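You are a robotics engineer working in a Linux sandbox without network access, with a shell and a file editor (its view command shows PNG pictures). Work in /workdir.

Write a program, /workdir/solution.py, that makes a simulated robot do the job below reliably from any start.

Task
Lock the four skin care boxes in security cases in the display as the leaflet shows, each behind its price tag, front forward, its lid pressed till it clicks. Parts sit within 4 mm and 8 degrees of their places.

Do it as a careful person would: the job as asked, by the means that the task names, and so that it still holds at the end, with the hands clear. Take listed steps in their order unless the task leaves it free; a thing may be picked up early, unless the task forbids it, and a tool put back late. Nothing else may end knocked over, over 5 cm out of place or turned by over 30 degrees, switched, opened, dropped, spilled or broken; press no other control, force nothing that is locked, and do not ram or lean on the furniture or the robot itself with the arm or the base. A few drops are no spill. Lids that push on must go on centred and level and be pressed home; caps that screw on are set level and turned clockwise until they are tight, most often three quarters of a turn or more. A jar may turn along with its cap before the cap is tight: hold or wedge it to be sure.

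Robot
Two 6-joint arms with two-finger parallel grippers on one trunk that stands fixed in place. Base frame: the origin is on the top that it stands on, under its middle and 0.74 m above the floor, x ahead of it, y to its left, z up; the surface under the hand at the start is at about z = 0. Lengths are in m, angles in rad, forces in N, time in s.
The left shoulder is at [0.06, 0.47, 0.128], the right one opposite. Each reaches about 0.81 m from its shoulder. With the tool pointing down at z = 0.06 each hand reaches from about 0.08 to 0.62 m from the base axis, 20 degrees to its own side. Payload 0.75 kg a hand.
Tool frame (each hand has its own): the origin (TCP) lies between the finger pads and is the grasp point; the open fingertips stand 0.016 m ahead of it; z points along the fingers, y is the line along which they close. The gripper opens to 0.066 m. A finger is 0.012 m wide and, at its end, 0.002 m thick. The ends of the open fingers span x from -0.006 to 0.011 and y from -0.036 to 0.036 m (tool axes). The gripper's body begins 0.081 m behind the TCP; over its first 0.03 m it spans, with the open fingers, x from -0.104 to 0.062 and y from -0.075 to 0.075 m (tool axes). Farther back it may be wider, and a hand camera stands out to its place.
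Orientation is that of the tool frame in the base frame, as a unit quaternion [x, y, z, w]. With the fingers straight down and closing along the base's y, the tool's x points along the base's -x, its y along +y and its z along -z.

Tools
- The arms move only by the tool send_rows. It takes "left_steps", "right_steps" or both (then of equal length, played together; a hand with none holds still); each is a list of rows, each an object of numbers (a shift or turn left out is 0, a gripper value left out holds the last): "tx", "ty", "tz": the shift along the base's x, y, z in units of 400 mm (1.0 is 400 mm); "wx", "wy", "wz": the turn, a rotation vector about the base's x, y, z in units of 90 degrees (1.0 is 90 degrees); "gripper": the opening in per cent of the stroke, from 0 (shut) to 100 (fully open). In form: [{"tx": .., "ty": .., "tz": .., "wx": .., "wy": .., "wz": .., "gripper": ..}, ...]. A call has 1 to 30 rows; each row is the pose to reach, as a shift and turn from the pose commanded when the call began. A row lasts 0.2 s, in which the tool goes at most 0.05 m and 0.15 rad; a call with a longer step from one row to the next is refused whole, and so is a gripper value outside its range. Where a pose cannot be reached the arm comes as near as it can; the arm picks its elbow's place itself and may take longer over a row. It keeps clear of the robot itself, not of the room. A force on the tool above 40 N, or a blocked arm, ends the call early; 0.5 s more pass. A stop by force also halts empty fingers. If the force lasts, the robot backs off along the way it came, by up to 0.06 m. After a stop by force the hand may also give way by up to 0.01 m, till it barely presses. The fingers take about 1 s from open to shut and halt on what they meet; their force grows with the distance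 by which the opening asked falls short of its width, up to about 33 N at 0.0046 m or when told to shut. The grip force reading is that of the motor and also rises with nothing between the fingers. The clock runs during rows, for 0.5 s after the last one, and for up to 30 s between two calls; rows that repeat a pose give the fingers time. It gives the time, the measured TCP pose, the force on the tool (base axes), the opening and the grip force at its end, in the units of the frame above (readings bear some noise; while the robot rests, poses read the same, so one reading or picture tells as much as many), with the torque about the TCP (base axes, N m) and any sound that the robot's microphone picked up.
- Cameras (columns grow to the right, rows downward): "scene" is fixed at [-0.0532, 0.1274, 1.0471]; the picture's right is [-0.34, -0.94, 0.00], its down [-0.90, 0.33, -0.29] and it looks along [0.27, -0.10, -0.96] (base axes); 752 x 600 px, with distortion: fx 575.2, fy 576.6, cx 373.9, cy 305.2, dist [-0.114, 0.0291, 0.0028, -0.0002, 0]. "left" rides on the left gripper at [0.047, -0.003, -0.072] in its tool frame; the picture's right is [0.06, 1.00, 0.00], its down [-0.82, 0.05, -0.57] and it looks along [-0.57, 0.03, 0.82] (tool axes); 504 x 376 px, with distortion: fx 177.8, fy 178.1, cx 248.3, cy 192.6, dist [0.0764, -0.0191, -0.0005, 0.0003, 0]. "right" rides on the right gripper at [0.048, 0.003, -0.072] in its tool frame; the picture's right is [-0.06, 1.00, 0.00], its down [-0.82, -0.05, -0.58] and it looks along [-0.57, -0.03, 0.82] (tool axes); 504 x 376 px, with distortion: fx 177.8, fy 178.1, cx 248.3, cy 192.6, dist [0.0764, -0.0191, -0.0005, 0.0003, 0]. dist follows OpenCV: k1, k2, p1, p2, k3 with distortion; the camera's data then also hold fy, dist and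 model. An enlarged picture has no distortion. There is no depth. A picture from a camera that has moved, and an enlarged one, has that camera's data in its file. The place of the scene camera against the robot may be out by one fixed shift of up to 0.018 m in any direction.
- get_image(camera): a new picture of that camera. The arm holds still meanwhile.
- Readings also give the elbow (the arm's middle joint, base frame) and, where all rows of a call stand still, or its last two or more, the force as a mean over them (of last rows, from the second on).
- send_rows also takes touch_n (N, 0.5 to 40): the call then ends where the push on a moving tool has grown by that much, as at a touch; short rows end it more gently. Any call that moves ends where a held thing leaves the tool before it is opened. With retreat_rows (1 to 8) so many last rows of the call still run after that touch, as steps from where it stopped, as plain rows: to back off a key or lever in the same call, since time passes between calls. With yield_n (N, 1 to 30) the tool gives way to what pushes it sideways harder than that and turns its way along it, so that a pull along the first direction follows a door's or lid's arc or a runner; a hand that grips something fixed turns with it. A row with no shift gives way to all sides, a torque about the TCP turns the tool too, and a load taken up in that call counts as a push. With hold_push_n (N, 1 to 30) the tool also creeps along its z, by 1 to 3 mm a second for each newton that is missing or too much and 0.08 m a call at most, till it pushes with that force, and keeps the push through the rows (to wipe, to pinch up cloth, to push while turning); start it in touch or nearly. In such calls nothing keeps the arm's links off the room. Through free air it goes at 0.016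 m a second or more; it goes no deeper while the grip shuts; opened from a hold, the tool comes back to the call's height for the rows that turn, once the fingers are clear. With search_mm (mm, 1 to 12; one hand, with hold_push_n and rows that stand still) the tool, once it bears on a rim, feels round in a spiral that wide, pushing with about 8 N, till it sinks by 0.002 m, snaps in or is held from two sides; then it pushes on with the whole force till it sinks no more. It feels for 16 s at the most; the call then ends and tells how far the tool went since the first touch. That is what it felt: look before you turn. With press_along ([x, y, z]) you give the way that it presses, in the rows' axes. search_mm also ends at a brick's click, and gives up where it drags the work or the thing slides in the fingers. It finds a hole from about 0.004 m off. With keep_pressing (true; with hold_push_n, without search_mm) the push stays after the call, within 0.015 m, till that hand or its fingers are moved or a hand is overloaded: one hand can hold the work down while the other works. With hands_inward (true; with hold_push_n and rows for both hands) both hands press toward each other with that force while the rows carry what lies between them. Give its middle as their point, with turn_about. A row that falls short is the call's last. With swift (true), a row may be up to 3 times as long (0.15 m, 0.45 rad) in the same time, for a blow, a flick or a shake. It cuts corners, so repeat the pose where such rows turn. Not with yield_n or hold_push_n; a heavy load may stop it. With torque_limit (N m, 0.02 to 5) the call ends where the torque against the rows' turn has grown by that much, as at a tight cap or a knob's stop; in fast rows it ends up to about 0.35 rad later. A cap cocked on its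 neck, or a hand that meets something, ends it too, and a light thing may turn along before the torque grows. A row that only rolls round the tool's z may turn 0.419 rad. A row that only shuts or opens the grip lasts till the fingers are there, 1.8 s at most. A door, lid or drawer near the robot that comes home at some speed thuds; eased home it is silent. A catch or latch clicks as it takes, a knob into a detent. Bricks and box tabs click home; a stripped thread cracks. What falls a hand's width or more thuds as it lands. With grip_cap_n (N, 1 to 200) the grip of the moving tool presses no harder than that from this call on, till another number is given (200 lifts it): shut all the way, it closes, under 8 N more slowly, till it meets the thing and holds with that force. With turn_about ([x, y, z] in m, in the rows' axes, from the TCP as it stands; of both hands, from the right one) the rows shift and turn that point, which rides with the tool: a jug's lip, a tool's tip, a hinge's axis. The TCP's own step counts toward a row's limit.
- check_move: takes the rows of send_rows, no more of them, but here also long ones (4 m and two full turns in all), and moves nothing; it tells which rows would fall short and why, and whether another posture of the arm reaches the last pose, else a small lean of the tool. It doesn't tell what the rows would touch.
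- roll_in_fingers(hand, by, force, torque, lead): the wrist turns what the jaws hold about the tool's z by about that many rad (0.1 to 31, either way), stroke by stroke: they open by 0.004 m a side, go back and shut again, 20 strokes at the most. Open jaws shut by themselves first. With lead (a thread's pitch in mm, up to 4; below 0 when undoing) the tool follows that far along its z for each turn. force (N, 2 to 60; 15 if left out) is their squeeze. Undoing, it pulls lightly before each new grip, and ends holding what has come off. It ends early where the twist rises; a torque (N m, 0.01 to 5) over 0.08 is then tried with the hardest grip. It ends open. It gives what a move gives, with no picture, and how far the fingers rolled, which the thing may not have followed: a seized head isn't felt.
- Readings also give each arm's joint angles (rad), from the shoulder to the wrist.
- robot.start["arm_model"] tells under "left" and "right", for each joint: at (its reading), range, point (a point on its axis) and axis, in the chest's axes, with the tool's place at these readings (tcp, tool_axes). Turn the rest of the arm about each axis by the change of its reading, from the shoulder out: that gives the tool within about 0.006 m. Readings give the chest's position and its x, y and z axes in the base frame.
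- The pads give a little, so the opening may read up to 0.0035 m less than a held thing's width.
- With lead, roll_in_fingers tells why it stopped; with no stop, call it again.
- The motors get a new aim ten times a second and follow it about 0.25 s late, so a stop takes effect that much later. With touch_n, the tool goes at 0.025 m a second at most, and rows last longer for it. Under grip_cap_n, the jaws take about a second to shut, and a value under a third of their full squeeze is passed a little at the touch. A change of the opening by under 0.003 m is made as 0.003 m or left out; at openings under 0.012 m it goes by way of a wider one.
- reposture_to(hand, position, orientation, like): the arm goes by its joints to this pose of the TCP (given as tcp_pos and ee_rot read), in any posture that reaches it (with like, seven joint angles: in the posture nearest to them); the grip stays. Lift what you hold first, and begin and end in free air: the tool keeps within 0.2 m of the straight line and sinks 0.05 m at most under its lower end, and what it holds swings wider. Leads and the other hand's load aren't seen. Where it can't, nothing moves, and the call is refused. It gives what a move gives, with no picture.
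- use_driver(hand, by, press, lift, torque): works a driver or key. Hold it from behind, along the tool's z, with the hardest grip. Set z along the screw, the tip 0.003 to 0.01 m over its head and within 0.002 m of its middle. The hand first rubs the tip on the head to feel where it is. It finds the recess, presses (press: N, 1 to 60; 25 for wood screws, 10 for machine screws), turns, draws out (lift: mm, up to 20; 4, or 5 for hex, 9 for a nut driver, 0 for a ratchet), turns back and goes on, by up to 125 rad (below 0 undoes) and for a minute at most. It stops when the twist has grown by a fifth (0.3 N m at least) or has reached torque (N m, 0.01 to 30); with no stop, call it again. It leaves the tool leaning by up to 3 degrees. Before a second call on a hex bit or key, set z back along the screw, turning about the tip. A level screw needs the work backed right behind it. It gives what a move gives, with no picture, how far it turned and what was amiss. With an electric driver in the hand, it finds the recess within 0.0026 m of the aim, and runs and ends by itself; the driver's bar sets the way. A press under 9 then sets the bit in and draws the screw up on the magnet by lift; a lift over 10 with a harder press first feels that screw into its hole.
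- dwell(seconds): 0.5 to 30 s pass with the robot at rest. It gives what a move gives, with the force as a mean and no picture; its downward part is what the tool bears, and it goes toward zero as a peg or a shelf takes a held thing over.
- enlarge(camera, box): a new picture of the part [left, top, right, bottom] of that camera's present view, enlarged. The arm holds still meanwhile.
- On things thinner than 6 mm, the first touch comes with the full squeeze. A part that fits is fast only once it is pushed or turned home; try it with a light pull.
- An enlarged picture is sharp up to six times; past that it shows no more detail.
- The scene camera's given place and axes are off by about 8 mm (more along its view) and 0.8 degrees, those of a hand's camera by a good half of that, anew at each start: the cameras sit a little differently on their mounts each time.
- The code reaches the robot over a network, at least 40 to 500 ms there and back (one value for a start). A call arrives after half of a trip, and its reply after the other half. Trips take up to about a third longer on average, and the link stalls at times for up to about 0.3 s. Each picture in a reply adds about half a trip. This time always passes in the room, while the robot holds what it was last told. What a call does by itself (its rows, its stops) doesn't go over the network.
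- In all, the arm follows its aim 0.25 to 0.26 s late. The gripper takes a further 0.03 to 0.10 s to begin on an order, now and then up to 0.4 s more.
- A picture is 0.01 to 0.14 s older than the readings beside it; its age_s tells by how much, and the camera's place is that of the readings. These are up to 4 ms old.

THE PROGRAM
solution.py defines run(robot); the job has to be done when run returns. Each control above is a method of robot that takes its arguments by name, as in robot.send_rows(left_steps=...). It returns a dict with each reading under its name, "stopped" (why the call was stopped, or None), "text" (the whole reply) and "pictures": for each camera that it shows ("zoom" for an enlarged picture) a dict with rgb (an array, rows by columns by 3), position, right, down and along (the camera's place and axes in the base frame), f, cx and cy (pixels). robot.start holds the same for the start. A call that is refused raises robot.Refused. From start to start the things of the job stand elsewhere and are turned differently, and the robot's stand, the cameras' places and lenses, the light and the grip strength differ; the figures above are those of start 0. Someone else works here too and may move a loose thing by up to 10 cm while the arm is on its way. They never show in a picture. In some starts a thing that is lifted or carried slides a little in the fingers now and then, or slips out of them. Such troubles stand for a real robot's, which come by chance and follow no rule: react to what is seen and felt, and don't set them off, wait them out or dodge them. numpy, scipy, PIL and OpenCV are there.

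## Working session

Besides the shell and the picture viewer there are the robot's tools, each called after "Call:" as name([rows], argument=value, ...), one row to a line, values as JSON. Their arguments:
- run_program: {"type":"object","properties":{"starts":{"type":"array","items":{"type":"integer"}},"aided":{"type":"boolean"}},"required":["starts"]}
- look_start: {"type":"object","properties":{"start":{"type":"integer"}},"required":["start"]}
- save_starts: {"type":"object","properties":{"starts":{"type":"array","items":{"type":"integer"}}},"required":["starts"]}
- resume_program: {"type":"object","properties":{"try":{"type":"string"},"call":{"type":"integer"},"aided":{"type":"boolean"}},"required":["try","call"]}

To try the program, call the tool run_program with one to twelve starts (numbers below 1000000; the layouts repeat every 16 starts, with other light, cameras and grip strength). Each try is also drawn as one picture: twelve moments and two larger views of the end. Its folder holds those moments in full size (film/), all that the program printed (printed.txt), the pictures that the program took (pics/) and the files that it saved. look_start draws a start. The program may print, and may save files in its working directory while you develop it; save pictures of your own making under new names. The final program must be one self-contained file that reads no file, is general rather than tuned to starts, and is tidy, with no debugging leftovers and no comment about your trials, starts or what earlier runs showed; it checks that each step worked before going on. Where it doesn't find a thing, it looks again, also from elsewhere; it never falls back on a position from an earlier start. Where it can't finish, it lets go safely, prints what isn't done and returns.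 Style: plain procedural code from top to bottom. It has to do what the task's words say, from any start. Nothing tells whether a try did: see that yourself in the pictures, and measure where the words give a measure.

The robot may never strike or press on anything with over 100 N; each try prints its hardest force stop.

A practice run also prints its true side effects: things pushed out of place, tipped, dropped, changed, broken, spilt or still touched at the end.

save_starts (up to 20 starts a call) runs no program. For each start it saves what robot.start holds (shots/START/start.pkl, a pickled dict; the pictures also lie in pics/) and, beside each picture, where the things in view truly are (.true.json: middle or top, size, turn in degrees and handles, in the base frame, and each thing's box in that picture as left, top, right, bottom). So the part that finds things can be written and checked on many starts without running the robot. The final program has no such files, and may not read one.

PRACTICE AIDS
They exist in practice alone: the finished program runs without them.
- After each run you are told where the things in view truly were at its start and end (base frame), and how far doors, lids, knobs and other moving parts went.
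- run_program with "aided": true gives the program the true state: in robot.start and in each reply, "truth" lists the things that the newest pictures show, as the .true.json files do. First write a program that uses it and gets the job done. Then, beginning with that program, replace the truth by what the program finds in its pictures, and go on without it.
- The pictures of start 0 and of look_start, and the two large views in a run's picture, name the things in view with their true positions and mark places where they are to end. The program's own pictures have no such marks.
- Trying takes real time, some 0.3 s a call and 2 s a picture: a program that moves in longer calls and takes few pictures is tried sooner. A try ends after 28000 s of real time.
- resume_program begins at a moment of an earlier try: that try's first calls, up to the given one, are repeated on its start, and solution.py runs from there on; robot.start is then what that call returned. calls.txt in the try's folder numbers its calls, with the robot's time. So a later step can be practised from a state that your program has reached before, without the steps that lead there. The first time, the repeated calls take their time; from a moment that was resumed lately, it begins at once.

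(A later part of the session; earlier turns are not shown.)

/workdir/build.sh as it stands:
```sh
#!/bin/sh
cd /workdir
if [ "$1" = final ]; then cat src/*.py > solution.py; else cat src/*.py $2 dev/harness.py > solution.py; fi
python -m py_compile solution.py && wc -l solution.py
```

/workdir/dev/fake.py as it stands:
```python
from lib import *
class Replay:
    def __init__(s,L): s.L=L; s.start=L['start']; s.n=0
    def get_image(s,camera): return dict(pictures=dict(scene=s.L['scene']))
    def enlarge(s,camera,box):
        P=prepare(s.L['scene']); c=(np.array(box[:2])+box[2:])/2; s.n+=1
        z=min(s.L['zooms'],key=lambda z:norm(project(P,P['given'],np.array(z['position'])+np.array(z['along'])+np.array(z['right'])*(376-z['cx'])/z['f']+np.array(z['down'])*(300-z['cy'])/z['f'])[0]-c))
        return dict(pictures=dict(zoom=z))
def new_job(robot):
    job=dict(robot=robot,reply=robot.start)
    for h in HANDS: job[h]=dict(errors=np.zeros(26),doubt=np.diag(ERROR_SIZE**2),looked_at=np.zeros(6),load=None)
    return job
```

```bash
cd /workdir; cat src/50_plan.py
```

```text
# ---------------------------------------------------------------- keeping clear

# Blocks round a finger (y counted from its pad) and round the gripper's body: from and to along x, y, z in mm.
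FINGER_BLOCKS = (((-8, 13), (0, 8), (0, 17)), ((-15, 16), (0, 15), (-18, 0)),
                 ((-21, 20), (0, 23), (-36, -18)), ((-28, 30), (0, 42), (-81, -36)))
BODY_BLOCKS = (((-104, 62), (-75, 75), (-111, -81)), ((-110, 62), (-75, 75), (-240, -111)))
# The table, the robot's post and the arms' feet.
FIXED = [(pose((0.3, 0, -0.05)), (3, 3, 0.1)), (pose((0, 0, 0.4)), (0.045, 0.045, 0.8)), (pose((0, 0, 0.03)), (0.1, 0.1, 0.06))] + [
    (pose(SHOULDER[hand] * [1, 1, 0]), size) for hand in HANDS for size in ((0.11, 0.11, 0.26), (0.155, 0.145, 0.2), (0.17, 0.17, 0.012))]


def hand_blocks(opening):
    spans = [np.array(block) * MM for block in BODY_BLOCKS]
    spans += [(np.array(block) * MM + [[0], [opening / 2], [0]]) * [[1], [side], [1]] for block in FINGER_BLOCKS for side in (-1, 1)]
    return [(pose(span.mean(axis=1)), np.ptp(span, axis=1)) for span in spans]


def bounds(things):
    return [(thing["pose"], SIZE[thing["kind"]]) for thing in things]


def obstacles(job, but=()):
    return FIXED + bounds(thing for thing in on_table(job) if not among(thing, but))


def clearance(poses, moving, fixed, most=0.03):
    """The least gap, up to a limit, between blocks that ride on these poses and fixed blocks."""
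    A = (np.asarray(poses)[:, None] @ np.array([T for T, _ in moving])).reshape(-1, 4, 4)
    a = np.tile([size for _, size in moving], (len(poses), 1)) / 2
    B, b = np.array([T for T, _ in fixed]), np.array([size for _, size in fixed]) / 2
    apart = np.einsum("nmi,mij->nmj", A[:, None, :3, 3] - B[:, :3, 3], B[:, :3, :3])
    i, j = np.nonzero(norm(np.maximum(np.abs(apart) - b, 0)) < norm(a)[:, None] + most)
    if not len(i):
        return most
    u, v = A[i, :3, :3].transpose(0, 2, 1), B[j, :3, :3].transpose(0, 2, 1)
    axes = np.concatenate([u, v, np.cross(u[:, :, None], v[:, None]).reshape(-1, 9, 3)], axis=1)
    axes = unit(axes) * (norm(axes) > 1e-3)[..., None]
    gaps = (np.abs(np.einsum("nki,ni->nk", axes, A[i, :3, 3] - B[j, :3, 3]))
            - np.einsum("nkl,nl->nk", np.abs(axes @ u.transpose(0, 2, 1)), a[i])
            - np.einsum("nkl,nl->nk", np.abs(axes @ v.transpose(0, 2, 1)), b[j]))
    return min(most, np.where(norm(axes) > 0.5, gaps, -1).max(axis=1).min())


def straight(job, hand, start, end):
    """Joint angles along a straight line between true poses of the tool."""
    d = offset(end, start)
    count = int(max(norm(d[:3]) / 0.015, norm(d[3:]) / 0.08)) + 2
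    return np.array([joints_for(job, hand, nudged(start, d * share)) for share in np.linspace(0, 1, count)])


def room(q):
    """How far a posture keeps from the joints' limits and from the stretched arm."""
    return min(joint_room(q), q[2] - 0.5)


def route(job, hand, start, end, moving, fixed, lowest=0.0):
    """Legs of joint angles from one true pose to another: up, across and down, as low as is clear.  None if there is no way."""
    errors = job[hand]["errors"]
    ends = min(clearance([start, end], moving, fixed), 0.005) - MM
    wanted = min(0.014 + 2 * doubt_at(job, hand, joints_for(job, hand, end)), 0.029)
    best, widest = None, 0.005
    for height in np.arange(max(lowest, min(start[2, 3], end[2, 3])), 0.4, 0.012):
        above = [shifted(T, UP * max(0, height - T[2, 3])) for T in (start, end)]
        up, down = straight(job, hand, start, above[0]), straight(job, hand, above[1], end)
        across = np.linspace(up[-1], down[0], int(np.abs(up[-1] - down[0]).max() / 0.035) + 2)
        gap = clearance([true_tool(hand, q, errors) for q in across], moving, fixed)
        if gap > widest and all(clearance([true_tool(hand, q, errors) for q in leg], moving, fixed) >= ends
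                                and min(map(joint_room, leg)) > -0.02 for leg in (up, down)):
            best, widest = [leg for leg in (up, across, down) if np.abs(leg[0] - leg[-1]).max() > 0.002], gap + MM
            if gap >= wanted:
                break
    return best


# ---------------------------------------------------------------- choosing a grip

GRIP_DEPTH = {"tall case": 21 * MM, "wide case": 16 * MM, "tall lid": 16 * MM, "wide lid": 16 * MM}
LID_OVERLAP = 8 * MM
# The turns that lay a thing on each of its six sides.
SIDES = (np.eye(3), rot_x(np.pi / 2), rot_x(-np.pi / 2), rot_y(np.pi / 2), rot_y(-np.pi / 2), rot_x(np.pi))


def display_of(job):
    return next(thing for thing in job["things"] if thing["kind"] == "display")


def goal_pose(job, kind, slot):
    """Where a part belongs."""
    x, form, _ = POCKETS[slot]
    foot = POCKET_FLOOR + (BOX_FOOT if kind in BOXES else SIZE[form + " case"][2] - LID_OVERLAP if "lid" in kind else 0)
    return display_of(job)["pose"] @ pose((x, 0, foot + SIZE[kind][2] / 2 - SIZE["display"][2] / 2))


def entry_depth(kind, slot):
    """How far above its place a part's foot is level with the top of what it goes into or over."""
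    case, box = SIZE[POCKETS[slot][1] + " case"][2], SIZE[POCKETS[slot][2]][2]
    if kind in BOXES:
        return case - BOX_FOOT
    return SIZE["display"][2] - POCKET_FLOOR if "case" in kind else box + BOX_FOOT - case + LID_OVERLAP


def up_axis(T):
    """The axis of a frame that points upward most nearly."""
    axes = np.r_[np.eye(3), -np.eye(3)]
    return axes[np.argmax(axes @ T[2, :3])]


def grips(thing, shallow):
    """Tool poses in a thing's frame by which it can be taken as it rests, with its width there."""
    kind, size, up = thing["kind"], SIZE[thing["kind"]], up_axis(thing["pose"])
    for y in np.r_[np.eye(3), -np.eye(3)]:
        by_rim = y[2] and kind not in BOXES
        if y @ up == 0 and abs(y @ size) < 0.058 and not (by_rim and turns_to_go(kind, up) < 2):
            depth = 3 * MM if shallow else 5 * MM if by_rim else GRIP_DEPTH.get(kind, 14 * MM)
            anchor = up * (abs(up @ size) / 2 - depth)
            for tilt in range(-54, 55, 9):
                R = np.c_[np.cross(up, y), y, -up] @ rot_y(tilt * DEG)
                yield pose(anchor - R @ PAD, R), abs(y @ size)


def turns_to_go(kind, up):
    """How many quarter turns between the fingers bring a thing upright that has this axis up."""
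    return 0 if up[2] > 0 else 2 if up[2] < 0 or up[1] and SIZE[kind][0] > 0.058 else 1


def reach_cost(job, hand, T, rise, moving, fixed):
    """What it costs to have the tool at a pose and straight above it; infinite where it can't be."""
    lean = np.arccos(min(1, -T[2, 2]))
    if abs(T[2, 1]) > 0.6 or lean > 58 * DEG:
        return np.inf
    least = min(room(joints_for(job, hand, shifted(T, UP * h))) for h in (0, rise))
    if least < 0.06:
        return np.inf
    gap = clearance([shifted(T, UP * h) for h in np.linspace(0, rise, 4)], moving, fixed[1:], 0.015)
    if min(gap - 2 * MM, clearance([T], moving[:10], fixed[:1]) - 3 * MM) < 0:
        return np.inf
    tried = sum(norm(d[:2]) < 0.02 and norm(d[3:]) < 13 * DEG for d in (offset(T, other) for other in job[hand]["failed"]))
    return (lean / (30 * DEG)) ** 1.5 + 3 * max(0, 0.3 - least) + (0.015 - gap) / 0.006 + 3 * tried


def hover_rise(thing, T):
    """How far the tool rises from a grip till its fingertips stand well clear of the thing."""
    return thing["pose"][2, 3] + np.abs(thing["pose"][2, :3]) @ SIZE[thing["kind"]] / 2 + 0.04 - T[2, 3]


def let_near(job, hand, T, margin):
    """Whether the robot lets a hand come down to a pose, with this margin; close to the arm's foot it has a say of its own."""
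    foot = SHOULDER[hand] * [1, 1, 0]
    if clearance([T], hand_blocks(STROKE), [(pose(foot), (0.18, 0.17, 0.2))]) > 0.025:
        return True
    nearer = shifted(T, unit(foot - T[:3, 3] * [1, 1, 0]) * margin)
    path = list(np.linspace(joints_now(job, hand), joints_for(job, hand, shifted(T, UP * 0.2)), 8)[1:])
    path += [joints_for(job, hand, shifted(nearer, UP * height)) for height in (0.06, 0.04, 0.02, 0)]
    rows = rows_to(job[hand]["command"], [tool_pose(hand, q) for q in path])
    return "body" not in job["robot"].check_move(**{hand + "_steps": rows})["text"]


def pick_options(job, thing):
    """The ways of taking a thing, by its very top if need be; for one in a hand, the way it is held."""
    for hand in HANDS:
        if job[hand]["load"] is thing:
            return [dict(hand=hand, grip=job[hand]["grip"], width=job[hand]["width"], cost=0.0, thing=thing)]
    fixed, options = obstacles(job, [thing]), []
    for shallow in (False, True) if thing.get("tumbled") or thing.get("failures") else (False,):
        for hand, (grip, width) in itertools.product(HANDS if not options else (), grips(thing, shallow)):
            T = thing["pose"] @ grip
            cost = reach_cost(job, hand, T, hover_rise(thing, T), hand_blocks(min(STROKE, width + 0.02)) + hand_blocks(width)[2:4], fixed)
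            if cost < np.inf and not let_near(job, hand, T, 10 * MM):
                cost += 2.5 if let_near(job, hand, T, MM) else np.inf
            if cost < np.inf:
                options.append(dict(hand=hand, grip=grip, width=width, cost=cost + 3 * shallow, thing=thing))
    return options


def most_lean(kind, slot):
    """How far the tool may lean when it sets a thing down.  A lid is pressed, so the tool must stand straight over it."""
    return (58 if slot is None else 14 if "lid" in kind else 40) * DEG


def with_goals(job, options, goals, rise, fixed, lean):
    """Those ways of taking a thing that can also set it at one of the goals, the cheapest first."""
    plans = []
    for option, goal in itertools.product(options, goals):
        T = goal @ option["grip"]
        if -T[2, 2] > np.cos(lean):
            cost = reach_cost(job, option["hand"], T, rise, hand_blocks(min(STROKE, option["width"] + 0.012)), fixed)
            if cost < np.inf:
                plans.append(dict(option, goal=goal, cost=option["cost"] + cost))
    return sorted(plans, key=lambda plan: plan["cost"])


def in_slot(job, slot):
    """The parts that have been set into a slot: case, box, lid."""
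    parts = [thing for thing in job["things"] if slot is not None and thing.get("slot") == slot]
    return sorted(parts, key=lambda thing: parts_of(slot).index(thing["kind"]))


def parts_of(slot):
    _, form, box = POCKETS[slot]
    return [form + " case", box, form + " lid"]


def seats_for(job, kind):
    """The slots that wait for a part of this size."""
    waiting = [parts_of(slot)[len(in_slot(job, slot)):][:1] for slot in range(len(POCKETS))]
    return [slot for slot, parts in enumerate(waiting) for part in parts if np.array_equal(SIZE[part], SIZE[kind])]


def in_the_way(job, thing, slot):
    """The loose parts that lie where a thing has to pass into its slot."""
    kind = thing["kind"]
    way = [shifted(goal_pose(job, kind, slot), UP * h) for h in np.linspace(0, entry_depth(kind, slot) + 0.015, 4)]
    return [other for other in parts_among(on_table(without(job, thing)))
            if other.get("slot") is None and clearance(way, [(pose(), SIZE[kind])], bounds([other])) < MM]


def direct_plans(job, thing, slot, options):
    """Ways to bring a thing to its slot, held near its top."""
    kind = thing["kind"]
    if unread(thing) or in_the_way(job, thing, slot):
        return []
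    options = [option for option in options if place(option["grip"], PAD)[2] > SIZE[kind][2] / 2 - 23.5 * MM]
    goals = [goal_pose(job, kind, slot) @ S for S in ([pose()] if kind in BOXES else symmetries(kind))]
    fixed = obstacles(job, [thing] + in_slot(job, slot))
    plans = with_goals(job, options, goals, entry_depth(kind, slot) + 0.02, fixed, most_lean(kind, slot))
    for plan in plans:
        blind = max(0, (plan["goal"] @ plan["grip"])[2, 0])
        plan.update(slot=slot, cost=plan["cost"] + 7 * blind)
    return plans


def free_spots(job, thing):
    """Places on the table with room for a thing and for the fingers round it."""
    spots = TABLE[30:140:5, 30:-30:5].reshape(-1, 3)
    free = np.full(len(spots), 0.05)
    for T, size in obstacles(job, [thing])[1:]:
        local = (spots + UP * 0.005 - T[:3, 3]) @ T[:3, :3]
        free = np.minimum(free, norm(np.maximum(np.abs(local) - np.array(size) / 2, 0)) - norm(SIZE[thing["kind"]][:2]) / 2)
    return spots[free > 0.015], free[free > 0.015]


def onward_cost(job, kind, T, slot):
    """What the next move costs for a thing at this pose: to its slot, or a quarter turn nearer to upright."""
    thing = dict(kind=kind, pose=T, read=True)
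    options = pick_options(job, thing)
    if upright(T):
        return min([plan["cost"] for plan in direct_plans(job, thing, slot, options)] + [np.inf])
    better = [R for R in SIDES if turns_to_go(kind, up_axis(R)) < turns_to_go(kind, up_axis(T))]
    return min([option["cost"] for option in options for R in better if -R[2] @ option["grip"][:3, 2] > np.cos(50 * DEG)] + [np.inf])


def detour_plans(job, thing, slot, options):
    """Ways to set a thing down on the table, as near to upright as can be, where it is better to take."""
    if not options:
        return []
    kind, (spots, free) = thing["kind"], free_spots(job, thing)
    near = SHOULDER[min(HANDS, key=lambda hand: norm(SHOULDER[hand] - goal_pose(job, kind, slot)[:3, 3]))]
    able = SHOULDER[min(options, key=lambda option: option["cost"])["hand"]]
    plans, fixed = [], obstacles(job, [thing])
    for turns in range(3):
        stretch = sum(np.maximum(0, np.abs(norm(spots - shoulder) - 0.38) - 0.1) for shoulder in ([able] if turns else [near, able]))
        chosen, sides = [], [R for R in SIDES if turns_to_go(kind, up_axis(R)) == turns]
        for spot in spots[np.argsort(stretch - 0.7 * free + 0.1 * norm(spots - thing["pose"][:3, 3]))]:
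            if len(chosen) < 7 and all(norm(spot - other) > 0.05 for other in chosen):
                chosen.append(spot)
        for spot, turn in itertools.product(chosen if not plans else [], np.arange(0, 360, 45) * DEG):
            goals = [pose(spot + UP * half_height(kind, R), rot_z(turn) @ R) for R in sides]
            plans += with_goals(job, options, goals, 0.02, fixed, most_lean(kind, None))[:1]
    rated_plans = []
    for plan in sorted(plans, key=lambda plan: plan["cost"]):
        if sum(plan["helps"] for plan in rated_plans) < 12:
            onward = onward_cost(without(job, thing), kind, plan["goal"], slot)
            rated_plans.append(dict(plan, slot=None, cost=plan["cost"] + 2 + min(onward, 12), helps=onward < np.inf))
    return rated_plans


def carrying(thing, grip, width):
    return hand_blocks(width) + [(inverse(grip), SIZE[thing["kind"]])]


def workable(job, plan):
    """Whether there is a way from the grip to the goal."""
    thing, grip = plan["thing"], plan["grip"]
    rise = 0.015 + (0 if plan["slot"] is None else entry_depth(thing["kind"], plan["slot"]))
    return route(job, plan["hand"], shifted(thing["pose"] @ grip, UP * 0.01), shifted(plan["goal"] @ grip, UP * rise),
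                 carrying(thing, grip, plan["width"]), obstacles(job, [thing])) is not None


def slot_for(kind):
    return next(slot for slot in range(len(POCKETS)) if kind in parts_of(slot))


def preference(job, plan):
    """Cheap plans first; among like ones, the hand that is out and the low parts, which tall ones would hem in."""
    tall = plan["slot"] is not None and POCKETS[plan["slot"]][1] == "tall"
    return plan["cost"] + 0.3 * job[plan["hand"]]["parked"] + 2.8 * tall + plan["thing"].get("failures", 0)


def best_of(job, plans, limit=np.inf):
    ranked = sorted((plan for plan in plans if plan["cost"] < limit), key=lambda plan: preference(job, plan))
    return next((plan for plan in ranked[:12] if workable(job, plan)), None)


def plan_move(job, pairs):
    """The best way to bring one of these things to its slot; else to a better place on the table; else to clear a neighbour away."""
    options = {id(thing): pick_options(job, thing) for thing, _ in pairs}
    plans = [plan for thing, slot in pairs if not thing.get("regrip") for plan in direct_plans(job, thing, slot, options[id(thing)])]
    plan = best_of(job, plans, 3.3) or best_of(job, plans + [
        plan for thing, slot in pairs for plan in detour_plans(job, thing, slot, options[id(thing)])
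        if plan["helps"] or thing.get("held") or thing.get("tumbled")])
    stuck, slot = pairs[0]
    places = np.array([stuck["pose"][:2, 3], goal_pose(job, stuck["kind"], slot)[:2, 3]])
    neighbours = [other for other in uncovered(job) if other is not stuck and (other.get("slot") is None or "case" in other["kind"])]
    for other in sorted(neighbours, key=lambda other: norm(places - other["pose"][:2, 3]).min())[:4]:
        if not plan and not stuck.get("held"):
            plan = best_of(job, detour_plans(job, other, slot_for(other["kind"]), pick_options(job, other)))
            stuck["failures"] = stuck.get("failures", 0) + bool(plan)
    if not plan:
        raise Trouble("no way to move the " + stuck["kind"])
    return plan
```

```bash
cd /workdir; cat src/70_find.py src/90_main.py; cat dev/p2.py dev/x_inj.py dev/lg.sh
```

```text
# ---------------------------------------------------------------- looking again

HEADINGS = np.arange(8) * np.pi / 4


def visit(job, point, headings, back, height, focus=()):
    """Take the hand that gets there best to where its camera looks at a point from one of these headings."""
    views = [(hand, pose(point * [1, 1, 0] + rot_z(a) @ (back, 0, height), rot_z(a) @ rot_x(np.pi))) for hand in HANDS for a in headings]
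    views = [(hand, T) for hand, T in views if room(joints_for(job, hand, T)) > 0.06
             and clearance([T], hand_blocks(STROKE), obstacles(job)) > 0.02 and let_near(job, hand, T, 10 * MM)]
    if not views:
        return None
    hand, T = max(views, key=lambda view: min(room(joints_for(job, *view)), 0.5) - 0.1 * job[view[0]]["parked"])
    park(job, other_hand(hand))
    travel(job, hand, T, STROKE, height)
    look(job, hand, focus)
    return hand


def go_round(job, thing):
    """Look at a thing from its sides till its print or its knob tells which way round it is."""
    T, kind = thing["pose"], thing["kind"]
    axes = [2] if "lid" in kind else [1, 0] if SIZE[kind][0] == SIZE[kind][1] else [1]
    sides = [np.arctan2(sign * T[1, i], sign * T[0, i]) for sign in (-1, 1) for i in axes]
    for (turn, height), side in itertools.product(((0, 0.15), (0.6, 0.15), (-0.6, 0.15), (0, 0.2)), sides):
        if unread(thing) and not thing.get("missed"):
            visit(job, thing["pose"][:3, 3], [side + turn], 0.1, height, [thing])
    if thing.get("missed") or unread(thing) and thing.get("failures", 0) < 2:
        raise Trouble("it is not seen which way round the %s is" % kind)


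def absent(job):
    """The kinds of the things whose place isn't known, one entry a thing."""
    there = [thing["kind"] for thing in job["things"] if not thing.get("lost")]
    return [kind for kind in COUNT if kind != "leaflet" for _ in range(COUNT[kind] - there.count(kind))]


def uncovered(job):
    """The parts that lie loose or uppermost in their slot."""
    return [thing for thing in parts_among(on_table(job)) if thing.get("slot") is None or in_slot(job, thing["slot"])[-1] is thing]


def lose(job, thing):
    """A thing is not where it was thought to be.  What was under it in its slot has to be looked at again."""
    slot = thing.get("slot")
    thing.update(lost=True, missed=False, slot=None, tumbled=thing.get("tumbled") or slot is not None)
    for other in in_slot(job, slot)[-1:]:
        other["missed"] = True


def take_in(job, thing, found):
    """Enter where a thing was found.  One that has fallen truly into its place may stay there."""
    lose(job, thing)
    before, kind, T = dict(thing), thing["kind"], found["pose"]
    tumbled = not upright(T) or "case" not in kind and (before["tumbled"] or "lid" in kind)
    thing.update(pose=T, cov=found["cov"] + resting(1, 1), lost=False, read=False, tumbled=tumbled)
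    for slot in seats_for(job, kind) if "pose" in before else ():
        goal = goal_pose(job, kind, slot)
        d = offset(turned_like(T, goal, kind), goal)
        if "case" in kind:
            seated = norm(d[:2]) < 2.5 * MM and abs(d[2]) < 4 * MM and norm(d[3:]) < 3 * DEG
        elif kind in BOXES:
            seated = kind in parts_of(slot) and before.get("read") and norm(offset(before["pose"], goal)[3:]) < 25 * DEG
        else:
            seated = before.get("clicked")
        if seated and norm(d[:2]) < 4 * MM and abs(d[2]) < 7 * MM and norm(d[3:]) < 7 * DEG:
            thing.update(pose=goal, slot=slot, read=True, tumbled=False)
            in_slot(job, slot)[-2:][0]["missed"] = False


def check_in_scene(job, picture, thing):
    """See whether the scene camera shows a thing where it is thought to be; where that isn't plain, enlarge."""
    others, outline = on_table(without(job, thing)), silhouettes(picture, job["scene"]["pose"], [thing], 0)
    _, (new,) = fit([picture], job["scene"], [dict(thing, cov=resting(1, 1.5))], (2, 2), others)
    if (new["support"] < 0.8 or thing.get("missed")) and (outline & robot_cover(job, picture)).sum() < 0.3 * outline.sum():
        zoom = enlarged(job, picture, thing["pose"][:3, 3], 4.5)
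        _, (new,) = fit([zoom], job["scene"], [dict(thing, cov=thing["cov"] + resting(3, 4))], (10, 7, 4, 3, 2), others)
        if new["seen"] > 20:
            thing["missed"] = new["support"] < (0.45 if over_display(job, thing["pose"][:3, 3]) else 0.65)
        if new["seen"] > 20 and not thing["missed"] and thing.get("slot") is None:
            thing.update(pose=new["pose"], cov=new["cov"] + resting(1.5, 1))


def examine(job, thing, fits):
    """Have a hand camera look at the likeliest fit from the far side, and rate all the fits anew."""
    before, point = dict(thing), fits[0]["pose"][:3, 3]
    away, height = np.arctan2(*(point - job["scene"]["pose"][:3, 3])[1::-1]), max(0.16, point[2] + 0.11)
    try:
        thing.update(pose=fits[0]["pose"], lost=False, missed=True, slot=None)
        hand = visit(job, point, away + HEADINGS[:5] - np.pi / 2, 0.08, height) or visit(job, point, HEADINGS, 0.02, height + 0.04)
        if hand:
            fits = [cross_checked(without(job, thing), job[hand]["picture"], job[hand]["eye"], guess) for guess in fits]
            park(job, hand)
    finally:
        thing.update(pose=before["pose"], lost=before.get("lost"), missed=before.get("missed"), slot=before.get("slot"))
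    return sorted(fits, key=lambda found: -found["merit"])


def find_again(job, picture, thing):
    """Search the scene camera's picture for a thing, and make sure of it from a second side."""
    fits = fits_in_scene(without(job, thing), picture, thing["kind"], 0.8 if thing.get("failures", 0) < 3 else 2)
    fits = examine(job, thing, fits) if fits else []
    if fits and fits[0]["merit"] > 0.55:
        take_in(job, thing, fits[0])
        read(fits[0]["zoom"], job["scene"]["pose"], thing, on_table(job))


def survey(job):
    """Check the things in the scene camera's picture, and search it for those that are no longer where they were."""
    for hand in HANDS:
        park(job, hand)
    picture = picture_of(job, "scene")
    for thing in uncovered(job):
        check_in_scene(job, picture, thing)
    for thing in sorted(job["things"], key=lambda thing: not thing.get("lost")):
        if thing.get("missed") and not thing.get("lost"):
            check_in_scene(job, picture, thing)
        if thing.get("missed") or thing.get("lost"):
            find_again(job, picture, thing)


def check_by_hand(job):
    """Have a hand camera look at the things that are in doubt.  True if they are all there."""
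    doubted = [thing for thing in on_table(job) if thing.get("missed")]
    for thing in doubted:
        hand = visit(job, thing["pose"][:3, 3], HEADINGS, 0.02, 0.19, [thing])
        thing["missed"] = False
        if not (hand and confirmed(thing)) if thing.get("slot") is None else hand and thing["seen"] > 15 and thing["support"] < 0.35:
            lose(job, thing)
    return not any(thing.get("lost") for thing in doubted)


def hunt(job):
    """Search with the hand cameras for what the scene camera doesn't show, first where it was last."""
    places = [thing["pose"][:3, 3] for thing in job["things"] if thing.get("lost")]
    places += [np.array([x, y * side, 0]) for x, y in ((0.14, 0.15), (0.32, 0.1), (0.26, 0.34), (0.42, 0.28), (0.25, 0.5)) for side in (1, -1)]
    for point in places:
        hand = visit(job, point, HEADINGS, 0.02, 0.19) if absent(job) else None
        fallen = any(thing.get("lost") and thing.get("tumbled") for thing in job["things"])
        for found in search(job[hand]["picture"], job[hand]["eye"], absent(job), on_table(job), fallen) if hand else ():
            lost = [thing for thing in job["things"] if thing.get("lost") and thing["kind"] == found["kind"]]
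            if found["merit"] > 0.65:
                thing = lost[0] if lost else dict(kind=found["kind"])
                job["things"] += [] if lost else [thing]
                take_in(job, thing, found)


# ---------------------------------------------------------------- the job

MOST_FAILURES = 8


def begin(robot):
    """Clear the scene camera's view, find the things and calibrate the hands."""
    job = dict(robot=robot, reply=robot.start, things=[])
    for hand in HANDS:
        job[hand] = dict(errors=np.zeros(len(ERROR_SIZE)), doubt=np.diag(ERROR_SIZE ** 2), looked_at=np.zeros(6),
                         load=None, opening=STROKE, lag_up=LAG_UP.copy(), lag_down=LAG_DOWN.copy(), parked=True, failed=[])
        reposture(job, hand, parking(hand))
    first_survey(job)
    for hand in HANDS:
        at_start, picture = dict(job, reply=robot.start), prepare(robot.start["pictures"][hand])
        given = inverse(reading(at_start, hand)) @ picture["given"]
        mounts = [camera_mount(picture, given)]
        if mounts[0][0] < 0.8:
            mounts.append(camera_mount(picture_of(job, hand), given))
        job[hand]["mount"] = max(mounts, key=lambda mount: mount[0])[1]
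        look(at_start, hand, picture=picture)
    return job


def next_pairs(job):
    """The loose parts of the first step that isn't finished, each with a slot that waits for it.  A fallen part comes first."""
    loose = [thing for thing in job["things"] if thing.get("held")] or [
        thing for thing in on_table(job) if thing.get("slot") is None and thing.get("failures", 0) < MOST_FAILURES]
    for step in range(3):
        pairs = [(thing, slot) for slot in range(len(POCKETS)) for thing in loose
                 if len(in_slot(job, slot)) == step and thing["kind"] == parts_of(slot)[step]]
        if pairs:
            return [pair for pair in pairs if pair[0].get("tumbled") and pair[0].get("failures", 0) < 4] or pairs
    return []


def recover(job):
    """After a step that failed: rise clear, and find out what the hands hold and where the things are."""
    for hand in HANDS:
        arm, load = job[hand], job[hand]["load"]
        if load and not grasping(job, hand, arm["width"]):
            load.update(pose=tool_now(job, hand) @ inverse(arm["grip"]), held=False, lost=True, tumbled=True)
            arm["load"] = load = None
        if not arm["parked"]:
            if not load:
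                set_opening(job, hand, max(job["reply"][hand + "_width"], arm["opening"]))
            now = tool_now(job, hand)
            glide(job, hand, shifted(now, UP * max(0.01, 0.16 - now[2, 3])))
            if load:
                if not arm["synced"]:
                    reposture(job, hand, reading(job, hand))
                look(job, hand)
                return
    for _ in range(3 * ("display" not in absent(job))):
        survey(job)
        if check_by_hand(job):
            break
    hunt(job)


def work(job):
    """Move part after part; after any trouble, and once at the end, look everything over."""
    robot, troubled, checked = job["robot"], bool(absent(job)), False
    for _ in range(70):
        thing = None
        try:
            if troubled or any(other.get("missed") for other in on_table(job)):
                recover(job)
            pairs = [] if "display" in absent(job) else next_pairs(job)
            if not pairs and checked:
                return
            troubled = checked = not pairs
            for thing, _ in pairs:
                if unread(thing) and not thing.get("held"):
                    go_round(job, thing)
            if pairs:
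                thing = pairs[0][0]
                plan = plan_move(job, pairs)
                thing = plan["thing"]
                if not thing.get("held"):
                    pick(job, plan)
                put(job, plan)
                thing["failures"] = thing.get("failures", 0) + (not plan.get("helps", True))
        except (Trouble, robot.Refused):
            troubled = True
            if thing:
                thing["failures"] = thing.get("failures", 0) + 1
                thing["regrip"] = thing.get("held", False) and thing["failures"] % 3 == 0


def clear_hand(job, hand):
    """Set what a hand still holds down on the nearest free spot, as it hangs, and take the hand away."""
    arm, load = job[hand], job[hand]["load"]
    if load:
        T, spots = tool_now(job, hand) @ inverse(arm["grip"]), free_spots(job, load)[0]
        goal = pose(spots[norm(spots - T[:3, 3]).argmin()] + UP * half_height(load["kind"], T), T[:3, :3])
        travel(job, hand, shifted(goal, UP * 0.02) @ arm["grip"])
        glide(job, hand, goal @ arm["grip"], 0.03)
        let_go(job, hand, goal, None)
    park(job, hand)


def run(robot):
    job = begin(robot)
    work(job)
    for hand in HANDS:
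        try:
            clear_hand(job, hand)
        except (Trouble, robot.Refused) as trouble:
            print("Not done: the %s hand is not clear (%s)." % (hand, trouble))
    for slot, (_, _, box) in enumerate(POCKETS):
        for kind in parts_of(slot)[len(in_slot(job, slot)):]:
            print("Not done: the %s is not in its place behind the %s tag." % (kind, box))
    if all(len(in_slot(job, slot)) == 3 for slot in range(len(POCKETS))):
        print("All four boxes are locked in their cases.")
import sys; sys.path.insert(0,'/workdir/dev')
from p1 import *
class RR:
    n=0
    def check_move(s,**k): s.n+=1; return dict(text="")
for s in map(int,sys.argv[1:]) if sys.argv[1:] else range(16):
    job=layout(s); t0=time.time(); out=[]; job['robot']=RR()
    for h in HANDS: job[h].update(parked=True,command=parking(h)); job['reply'][h+'_tcp_pos']=parking(h)[:3,3]; job['reply'][h+'_ee_rot']=Rotation.from_matrix(parking(h)[:3,:3]).as_quat()
    for k in range(18):
        pairs=next_pairs(job)
        if not pairs: break
        try: p=plan_move(job,pairs)
        except Trouble as e: out.append('NONE(%s)'%e); t,sl=pairs[0]; t.update(pose=goal_pose(job,t['kind'],sl),slot=sl); continue
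        t=p['thing']; h=p['hand']; t.update(pose=p['goal'],slot=p['slot']); job[h]['parked']=False; job[other_hand(h)]['parked']=True
        out.append('%s%s%+03.0f/%.1f'%('' if p['slot'] is None else p['slot'],h[0],np.degrees(np.arcsin(p['grip'][2,0])),p['cost'])+('>(%.2f,%.2f)'%tuple(p['goal'][:2,3]) if p['slot'] is None else ''))
    print('%2d'%s,' '.join(out).replace('+00','').replace('-00',''),'%.0fs'%(time.time()-t0),job["robot"].n,flush=True)


INJECT=0.17; MOST_DROPS=2
#!/bin/sh
# compact log: events, and the look before each trouble
for r in /workdir/runs/$1; do echo "== $(basename $r)"
awk -v W=${W:-150} -v ALL=${ALL:-0} '/^  L[0-9]/{last=$0; next} /^PICK/{pick=$0; if(ALL||/DETOUR/){print substr($0,1,W); pick=""}; next} /TROUBLE|SLID|INJECT/{if(pick!=""){print substr(pick,1,W); pick=""}} /TROUBLE.*injected/{next} /STOPPED injected/{next} /TROUBLE|SLID/{if(last!=""){gsub(/  +/," ",last); sub(/arm\[[^]]*\]/,"",last); print substr(last,1,W+30)}; last=""} /gripped|PUT slot|heard: snap|PRESS|    cross|^VISIT/{if(!ALL)next} /^(SURVEY|FIRST)/{s=$1" "$2" "$3; for(i=4;i<=NF;i++) if($i~/[!~\[\]\x27]/) s=s" "$i; if(ALL||s~/[!~\x27]/||$1=="SURVEY")print s; next} {print substr($0,1,W)}' $r/log.txt; done
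```

```bash
cd /workdir; sed -i 's/looked_at=np.zeros(6),load=None)/looked_at=np.zeros(6),load=None,failed=[])/' dev/fake.py; ./build.sh dev dev/x_inj.py; python -m pyflakes solution.py 2>/dev/null | head; cat dev/p1.py dev/lib.py; cat dev/harness.py
```

```text
2145 solution.py
import sys; sys.path.insert(0,'/workdir/dev')
from fake import *
class R: start={}
DISP={0:(.215,.01),1:(.215,.01),10:(.215,.01)}
def layout(s):
    d=json.load(open(f'/workdir/shots/{s}/pics/000_scene.true.json'))['things']
    job=new_job(R); job['things']=true_things(d)
    try: f=pickle.load(open(f'/tmp/big{s}.pkl','rb'))
    except Exception:
        P=prepare(pickle.load(open(f'/workdir/shots/{s}/start.pkl','rb'))['pictures']['scene']); c,_=true_cam(P,job['things'])
        f=search(P,c,['leaflet','display'],[]); pickle.dump(f,open(f'/tmp/big{s}.pkl','wb'))
    job['things']+=f
    for h in HANDS: job[h]['doubt']*=0.01
    return job
from data import true_cam
if __name__=='__main__':
  for s in range(16):
    job=layout(s); t0=time.time(); out=[]
    for stage in('case','box','lid'):
        for slot in ((1,0,2,3) if stage=='case' else (1,2,0,3)):
            kind=POCKETS[slot][2] if stage=='box' else POCKETS[slot][1]+' '+stage
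            pl=[dict(p,thing=t) for t in job['things'] if t['kind']==kind and 'slot' not in t for p in direct_plans(job,t,slot)[:1]]
            c=[t for t in job['things'] if t['kind']==kind and 'slot' not in t]
            if not c: out.append('missing'); continue
            if not pl:
                t=c[0]; out.append('NONE(%d)'%len(pick_options(job,t))); t.update(pose=goal_pose(job,kind,slot),slot=slot); continue
            p=min(pl,key=lambda p:p['cost']); t=p['thing']; h=p['hand']
            r=route(job,h,shifted(t['pose']@p['grip'],UP*0.01),shifted(p['goal']@p['grip'],UP*(entry_depth(kind,slot)+0.02)),hand_blocks(p['width'])+[(inverse(p['grip']),SIZE[kind])],obstacles(job,[t]))
            out.append('%s%+03.0f/%.1f%s'%(h[0],np.degrees(np.arcsin(p['grip'][2,0])),p['cost'],'' if r else '!R')); t.update(pose=p['goal'],slot=slot)
        out.append('|')
    print('%2d'%s,display_of(job)['pose'][:2,3].round(2),' '.join(out),'%.0fs'%(time.time()-t0))
import glob, pickle, json, sys, time
_src=''.join(open(f).read() for f in sorted(glob.glob('/workdir/src/*.py')))
open('/tmp/_built.py','w').write(_src)
exec(compile(_src,'/tmp/_built.py','exec'))
np.set_printoptions(precision=3,suppress=True,linewidth=170)
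def kind_of(n):
    n=n.replace('security ','').replace('lock ','').replace(' box','')
    return n if n in SIZE else None
def true_things(truth,sd=(0.3,0.3,0.05),rd=(0.02,0.02,0.3)):
    out=[]
    for t in truth:
        k=kind_of(t['name'])
        if k: out.append(dict(kind=k,pose=pose(t['centre'],rot_z(t['yaw']*DEG)),cov=spread(np.array(sd),np.array(rd))))
    return out
def draw(picture,camera,things,scale=1,gain=1.3,others=()):
    im=np.clip(picture['rgb']*gain,0,255).astype(np.uint8)[:,:,::-1].copy()
    im[picture['free']==0]=im[picture['free']==0]//2+np.array([60,0,0],np.uint8)
    im=cv2.resize(im,None,fx=scale,fy=scale,interpolation=cv2.INTER_CUBIC)
    for t in things:
        e=visible_edges(picture,camera,t,list(things)+list(others))
        if len(e['uv'])==0: continue
        d,tr=edge_points(picture,e,2)
        for u,dd,w in zip(e['uv'],d,tr):
            c=(0,255,0) if w>0.3 and abs(dd)<1.2 else (0,0,255)
            cv2.circle(im,tuple(np.rint(((u+0.5)*scale-0.5)*16).astype(int)),16,c,-1,cv2.LINE_AA,4)
    return im
def back(picture,camera,uv,z):
    d=camera[:3,:3]@np.r_[(np.array(uv)-picture['centre'])/picture['f'],1]
    return camera[:3,3]+d*(z-camera[2,3])/d[2]
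def fmt(d): return '['+' '.join('%5.1f'%v for v in d[:3]/MM)+' |'+' '.join('%5.2f'%v for v in d[3:]/DEG)+']'
def grid(ims,cols,path):
    h=max(i.shape[0] for i in ims); w=max(i.shape[1] for i in ims)
    c=np.zeros(((len(ims)+cols-1)//cols*h,cols*w,3),np.uint8)
    for k,i in enumerate(ims): c[k//cols*h:k//cols*h+i.shape[0],k%cols*w:k%cols*w+i.shape[1]]=i
    cv2.imwrite(path,c)
from PIL import Image
def load_pic(path):
    j=json.load(open(path.replace('.png','.json'))); j['rgb']=np.array(Image.open(path).convert('RGB')); return j


# ================= development harness
import pickle, time, traceback, os, sys
np.set_printoptions(precision=3,suppress=True,linewidth=170)
_LOG=open('log.txt','w'); _N=[0]; _JOB=[None]
def log(*a): print(*a,file=_LOG); _LOG.flush()
def fmt(d): return '['+' '.join('%5.1f'%v for v in d[:3]/MM)+' |'+' '.join('%5.2f'%v for v in d[3:]/DEG)+']'
def _draw(picture,camera,things,scale=2,gain=1.3):
    im=np.clip(picture['rgb']*gain,0,255).astype(np.uint8)[:,:,::-1].copy()
    im[picture['free']==0]=im[picture['free']==0]//2+np.array([60,0,0],np.uint8)
    im=cv2.resize(im,None,fx=scale,fy=scale,interpolation=cv2.INTER_CUBIC)
    for t in things:
        e=visible_edges(picture,camera,t,things)
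        if len(e['uv'])==0: continue
        d,tr=edge_points(picture,e,2)
        for u,dd,w in zip(e['uv'],d,tr):
            cv2.circle(im,tuple(np.rint(((u+0.5)*scale-0.5)*16).astype(int)),18,(0,255,0) if w>0.3 and abs(dd)<1.2 else (0,0,255),-1,cv2.LINE_AA,4)
    return im
LIMIT=globals().get('LIMIT',700); SEED=globals().get('SEED',0); INJECT=globals().get('INJECT',0); MOST_DROPS=globals().get('MOST_DROPS',3)
class _Rec:
    def __init__(s,r): s._r=r; s.start=r.start; s.Refused=r.Refused; s.n=0; s.moves=[]; s.truth=None; s.asked=0; s.drop=None; s.rng=np.random.default_rng(int(r.start['pictures']['scene']['rgb'][::7,::7].sum())+SEED); s.drops=0
    def __getattr__(s,name):
        def call(**kw):
            s.n+=1
            s.asked+=name=='check_move'
            if s.n-s.asked>LIMIT or s.asked>1500: raise RuntimeError('call limit')
            dropping=None
            if s.drop and name=='send_rows' and s.drop['hand']+'_steps' in kw and len(kw[s.drop['hand']+'_steps'])>1:
                key=s.drop['hand']+'_steps'; rows=kw[key]
                if s.drop['rows']<len(rows) or s.drop.get('force'):
                    k=min(s.drop['rows'],len(rows)-1); kw={key:rows[:k]+[dict(x,gripper=min(100,100*(s.drop['width']+0.004)/STROKE)) for x in (rows[k:]+rows[-1:]*2)[:3]]}
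                    dropping=key; s.drop=None; s.drops+=1; log('  INJECT drop in row',k,'of',len(rows))
                else: s.drop['rows']-=len(rows)
            try:
                r=getattr(s._r,name)(**kw)
                if dropping: s.n+=1; r=dict(s._r.send_rows(**{dropping:[dict(gripper=0)]}),stopped='injected: the held thing left the tool')
            except s.Refused as e: log('  REFUSED',name,str(e)[:200]); raise
            if 'clock' in r and 'left_tcp_pos' in r:
                s.clock=r['clock']; s.moves.append((s.n,name,kw,{k:v for k,v in r.items() if k not in('pictures','truth')}))
                extra=[l for l in r['text'].split('\n') if l.split(':')[0] not in r or 'heard' in l or 'out of reach' in l]
                if r.get('stopped') or extra: log('   #%d t=%.0f'%(s.n,r['clock']),name,'STOPPED' if r.get('stopped') else '',r.get('stopped') or '',' / '.join(extra)[:400])
            if r.get('truth'): s.truth=r['truth']
            s.last=r
            return r
        return call
def _wrap(name,before=None,after=None):
    f=globals()[name]
    def g(*a,**k):
        c=before(*a,**k) if before else None
        r=f(*a,**k)
        if after: after(c,r,*a,**k)
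        return r
    globals()[name]=g
def _state(job): return {k:({a:b for a,b in v.items() if a!='picture'} if k in HANDS else v) for k,v in job.items() if k not in('robot','reply','bare')}|dict(reply={k:v for k,v in job['reply'].items() if k!='pictures'})
def _look0(job,hand,focus=(),picture=None,**k):
    _JOB[0]=job; return job[hand]['errors'],pickle.dumps(_state(job)),job[hand].get('grip'),time.process_time()
def _look1(c,ok,job,hand,focus=(),picture=None,**k):
    _N[0]+=1; arm=job[hand]; R=job['robot']; os.makedirs('looks',exist_ok=True)
    things=on_table(job)+([arm['load']] if arm['load'] else [])
    s='  L%03d #%d t=%.0f %s %s %.1fs arm%s'%(_N[0],R.n,job['reply']['clock'],hand[0],'ok' if ok else 'FAIL',time.process_time()-c[3],fmt(offset(tool_now(job,hand),true_tool(hand,joints_now(job,hand),c[0]))))
    if arm['load']:
        s+=' inhand'+fmt(offset(inverse(arm['grip']),inverse(c[2])))
        if _GOAL: s+=' goal'+fmt(offset(arm['load']['pose'],seat_of(job,_GOAL[0])))
    s+=' '+' '.join('%s%s:%.2f/%.0f'%('*' if t.get('held') else '',''.join(w[0] for w in t['kind'].split()),t['support'],t['seen']) for t in things if t.get('seen',0)>3)
    log(s)
    cv2.imwrite('looks/%03d.jpg'%_N[0],_draw(arm['picture'],arm['eye']['pose'],things))
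    P=arm['picture']; pickle.dump((c[1],hand,dict({k:P[k] for k in('free','f','centre','given','barrel')},rgb=P['rgb'].astype(np.float16)),[[i for i,t in enumerate(job['things']) if t is f][0] for f in focus],getattr(R,'truth',None)),open('looks/%03d.pkl'%_N[0],'wb'))
_wrap('look',_look0,_look1)
_GOAL=[]
def _pick0(job,plan,*a,**k):
    _GOAL[:]=[]; t=plan['thing']; R=job['robot']
    log('PICK #%d t=%.0f'%(R.n,job['reply']['clock']),t['kind'],t['pose'][:3,3],plan['hand'],'tilt %.0f cost %.1f'%(np.degrees(np.arcsin((t['pose']@plan['grip'])[2,0])),plan['cost']),'DETOUR %s'%plan['goal'][:3,3] if plan['slot'] is None else 'slot %d'%plan['slot'],'read' if t.get('read') else '')
    pickle.dump(_state(job),open('state_%03d.pkl'%R.n,'wb'))
def _pick1(c,r,job,plan,*a,**k):
    R=job['robot']; log('  gripped %.1f force %.0f'%(job['reply'][plan['hand']+'_width']/MM,job['reply'][plan['hand']+'_grip_force']))
    if plan.get('drop') or R.rng.random()<INJECT and R.drops<MOST_DROPS:
        R.drop=dict(hand=plan['hand'],width=plan['width'],rows=int(R.rng.integers(2,6) if R.rng.random()<0.35 else R.rng.integers(5,26)),force=plan.get('drop')==2)
_wrap('pick',_pick0,_pick1)
_wrap('let_go',lambda job,*a,**k: setattr(job['robot'],'drop',None))
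def _put0(job,plan): _GOAL[:]=[plan]
def _put1(c,r,job,plan): log('  PUT slot',plan['slot'],fmt(offset(plan['thing']['pose'],plan['goal'])))
_wrap('put',_put0,_put1)
def _press1(c,r,job,hand):
    out=[]
    for n,name,kw,r in job['robot'].moves:
        if n>c:
            W=rot_z(joint_angles(hand,reading(dict(reply=r),hand))[0]); out.append('%s%s'%(np.round(np.array(r[hand+'_force'])@W).astype(int),'*'*('heard' in r)))
    log('  PRESS',*out)
_wrap('press',lambda job,hand: job['robot'].n,_press1)
def _things(job): return ' '.join('%s%s(%.0f,%.0f,%.0f)%s'%(''.join(w[0] for w in t['kind'].split()),'' if upright(t['pose']) else '~',*(t['pose'][:3,3]/MM),''.join('!'+k for k in('lost','missed') if t.get(k))) for t in job['things'] if t['kind'] not in('leaflet',))
def _survey0(job):
    _JOB[0]=job; pickle.dump(_state(job),open('survey_%03d.pkl'%job['robot'].n,'wb')); return time.process_time()
_wrap('survey',_survey0,lambda c,r,job: log('SURVEY #%d %.1fs'%(job['robot'].n,time.process_time()-c),_things(job),absent(job)))
_wrap('first_survey',None,lambda c,r,job: log('FIRST',_things(job),absent(job)))
_wrap('visit',lambda job,point,h,*a,**k: log('VISIT #%d'%job['robot'].n,point))
_NAMES={'tall case':'tall security case','wide case':'wide security case','tall lid':'tall lock lid','wide lid':'wide lock lid'}
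def _err(R,f):
    same=[u for u in R.truth or [] if u['name']==_NAMES.get(f['kind'],f['kind']+' box')]
    u=min(same,key=lambda u:norm(f['pose'][:3,3]-u['centre']),default=None)
    return '' if u is None else 'err%s/%s'%(np.round((f['pose'][:3,3]-u['centre'])/MM).astype(int),u.get('tilt',0))
def _f(R,f): return 'm%.2f z%.0f t%.0f%s %s'%(f['merit'],f['pose'][2,3]/MM,np.degrees(np.arccos(np.clip(f['pose'][2,2],-1,1))),'a'*bool(f.get('aslant')),_err(R,f))
_wrap('take_in',None,lambda c,r,job,t,f: log('  FOUND',f['kind'],f['pose'][:3,3],_f(job['robot'],f),'slot',t['slot']))
_K=[0]
def _crop(P,cam,things,c,s):
    uv,dp=project(P,cam,c); r=int(0.075*P['f']/dp*s)
    return cv2.resize(cv2.getRectSubPix(_draw(P,cam,things,s,1.4),(2*r,2*r),tuple(map(float,uv*s))),(300,300),interpolation=cv2.INTER_AREA)
def _fits1(c,fits,job,picture,kind,enough):
    R=job['robot']; _K[0]+=1; os.makedirs('finds',exist_ok=True)
    log('  FITS%d %s %.0fs'%(_K[0],kind,time.process_time()-c),' | '.join(_f(R,f) for f in fits[:3]))
    cv2.imwrite('finds/%02d_scene.jpg'%_K[0],np.where(unexplained(job,picture)[...,None]>0,np.uint8([255,0,255]),np.clip(picture['rgb']*1.3,0,255).astype(np.uint8)[:,:,::-1]))
    if fits: cv2.imwrite('finds/%02d_fit.jpg'%_K[0],_crop(fits[0]['zoom'],job['scene']['pose'],fits[:1]+on_table(job),fits[0]['pose'][:3,3],1))
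_wrap('fits_in_scene',lambda *a: time.process_time(),_fits1)
def _cross1(c,f,job,picture,camera,guess):
    c=f['merit']; log('    cross',_f(job['robot'],guess),'->',_f(job['robot'],f))
    if c>_K[-1]*(len(_K)>1): cv2.imwrite('finds/%02d_hand.jpg'%_K[0],_crop(picture,camera['pose'],[f]+on_table(job),f['pose'][:3,3],3)); _K[1:]=[c]
_wrap('cross_checked',None,_cross1)
_wrap('examine',lambda *a: _K.__delitem__(slice(1,None)))
_wrap('present_grip',lambda p,arm: time.process_time(),lambda c,r,p,arm: log('  SLID %.1fs'%(time.process_time()-c),fmt(offset(inverse(r),inverse(arm['grip'])))) if r is not arm['grip'] else None)
_wrap('plan_move',lambda *a: time.process_time(),lambda c,r,*a: log('  planned in %.1fs'%(time.process_time()-c)) if time.process_time()-c>4 else None)
_T=Trouble.__init__
_TR=[]
def _trouble(s,*a): log('  TROUBLE',*a); _TR.append(str(a[0])[:60]); _T(s,*a)
Trouble.__init__=_trouble
_run=run
def run(robot):
    R=_Rec(robot)
    try: _run(R)
    except Exception: tb='\n'.join(l[:150] for l in traceback.format_exc().split('\n') if l.strip(' ^~')); print('CRASH',tb[-300:]); log(tb)
    print(len(_TR),'troubles',_TR[:4])
    pickle.dump(R.moves,open('moves.pkl','wb'))
    if _JOB[0]: pickle.dump(_state(_JOB[0]),open('state_end.pkl','wb'))
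```

```bash
cd /workdir; timeout 550 python dev/p2.py
```

```text
 0 2r/1.3 1l/2.0 0l/0.0 3r/0.0 r/2.0>(0.10,0.00) r/2.3>(0.08,-0.14) r/2.3>(0.08,-0.14) r/2.3>(0.08,-0.14) r/2.3>(0.08,-0.14) r/2.3>(0.08,-0.14) r/2.3>(0.08,-0.14) r/2.3>(0.08,-0.14) r/2.3>(0.08,-0.14) r/2.3>(0.08,-0.14) r/2.3>(0.08,-0.14) r/2.3>(0.08,-0.14) r/2.3>(0.08,-0.14) r/2.3>(0.08,-0.14) 132s 121
 1 1r/1.3 2l/1.3 0l/0.0 3r/0.0 r/2.0>(0.12,-0.06) r/2.0>(0.12,0.02) l/2.0>(0.08,0.12) l/2.0>(0.08,0.12) l/2.0>(0.08,0.12) l/2.0>(0.08,0.12) l/2.0>(0.08,0.12) l/2.0>(0.08,0.12) l/2.0>(0.08,0.12) l/2.0>(0.08,0.12) l/2.0>(0.08,0.12) l/2.0>(0.08,0.12) l/2.0>(0.08,0.12) l/2.0>(0.08,0.12) 133s 534
 2 1l/1.3 2r/1.3 3r/0.0 0l/0.0 l/2.0>(0.14,0.00) l/2.0>(0.14,0.00) l/2.0>(0.14,0.00) l/2.0>(0.14,0.00) l/2.0>(0.14,0.00) l/2.0>(0.14,0.00) l/2.0>(0.14,0.00) l/2.0>(0.14,0.00) l/2.0>(0.14,0.00) l/2.0>(0.14,0.00) l/2.0>(0.14,0.00) l/2.0>(0.14,0.00) l/2.0>(0.14,0.00) l/2.0>(0.14,0.00) 152s 7
```

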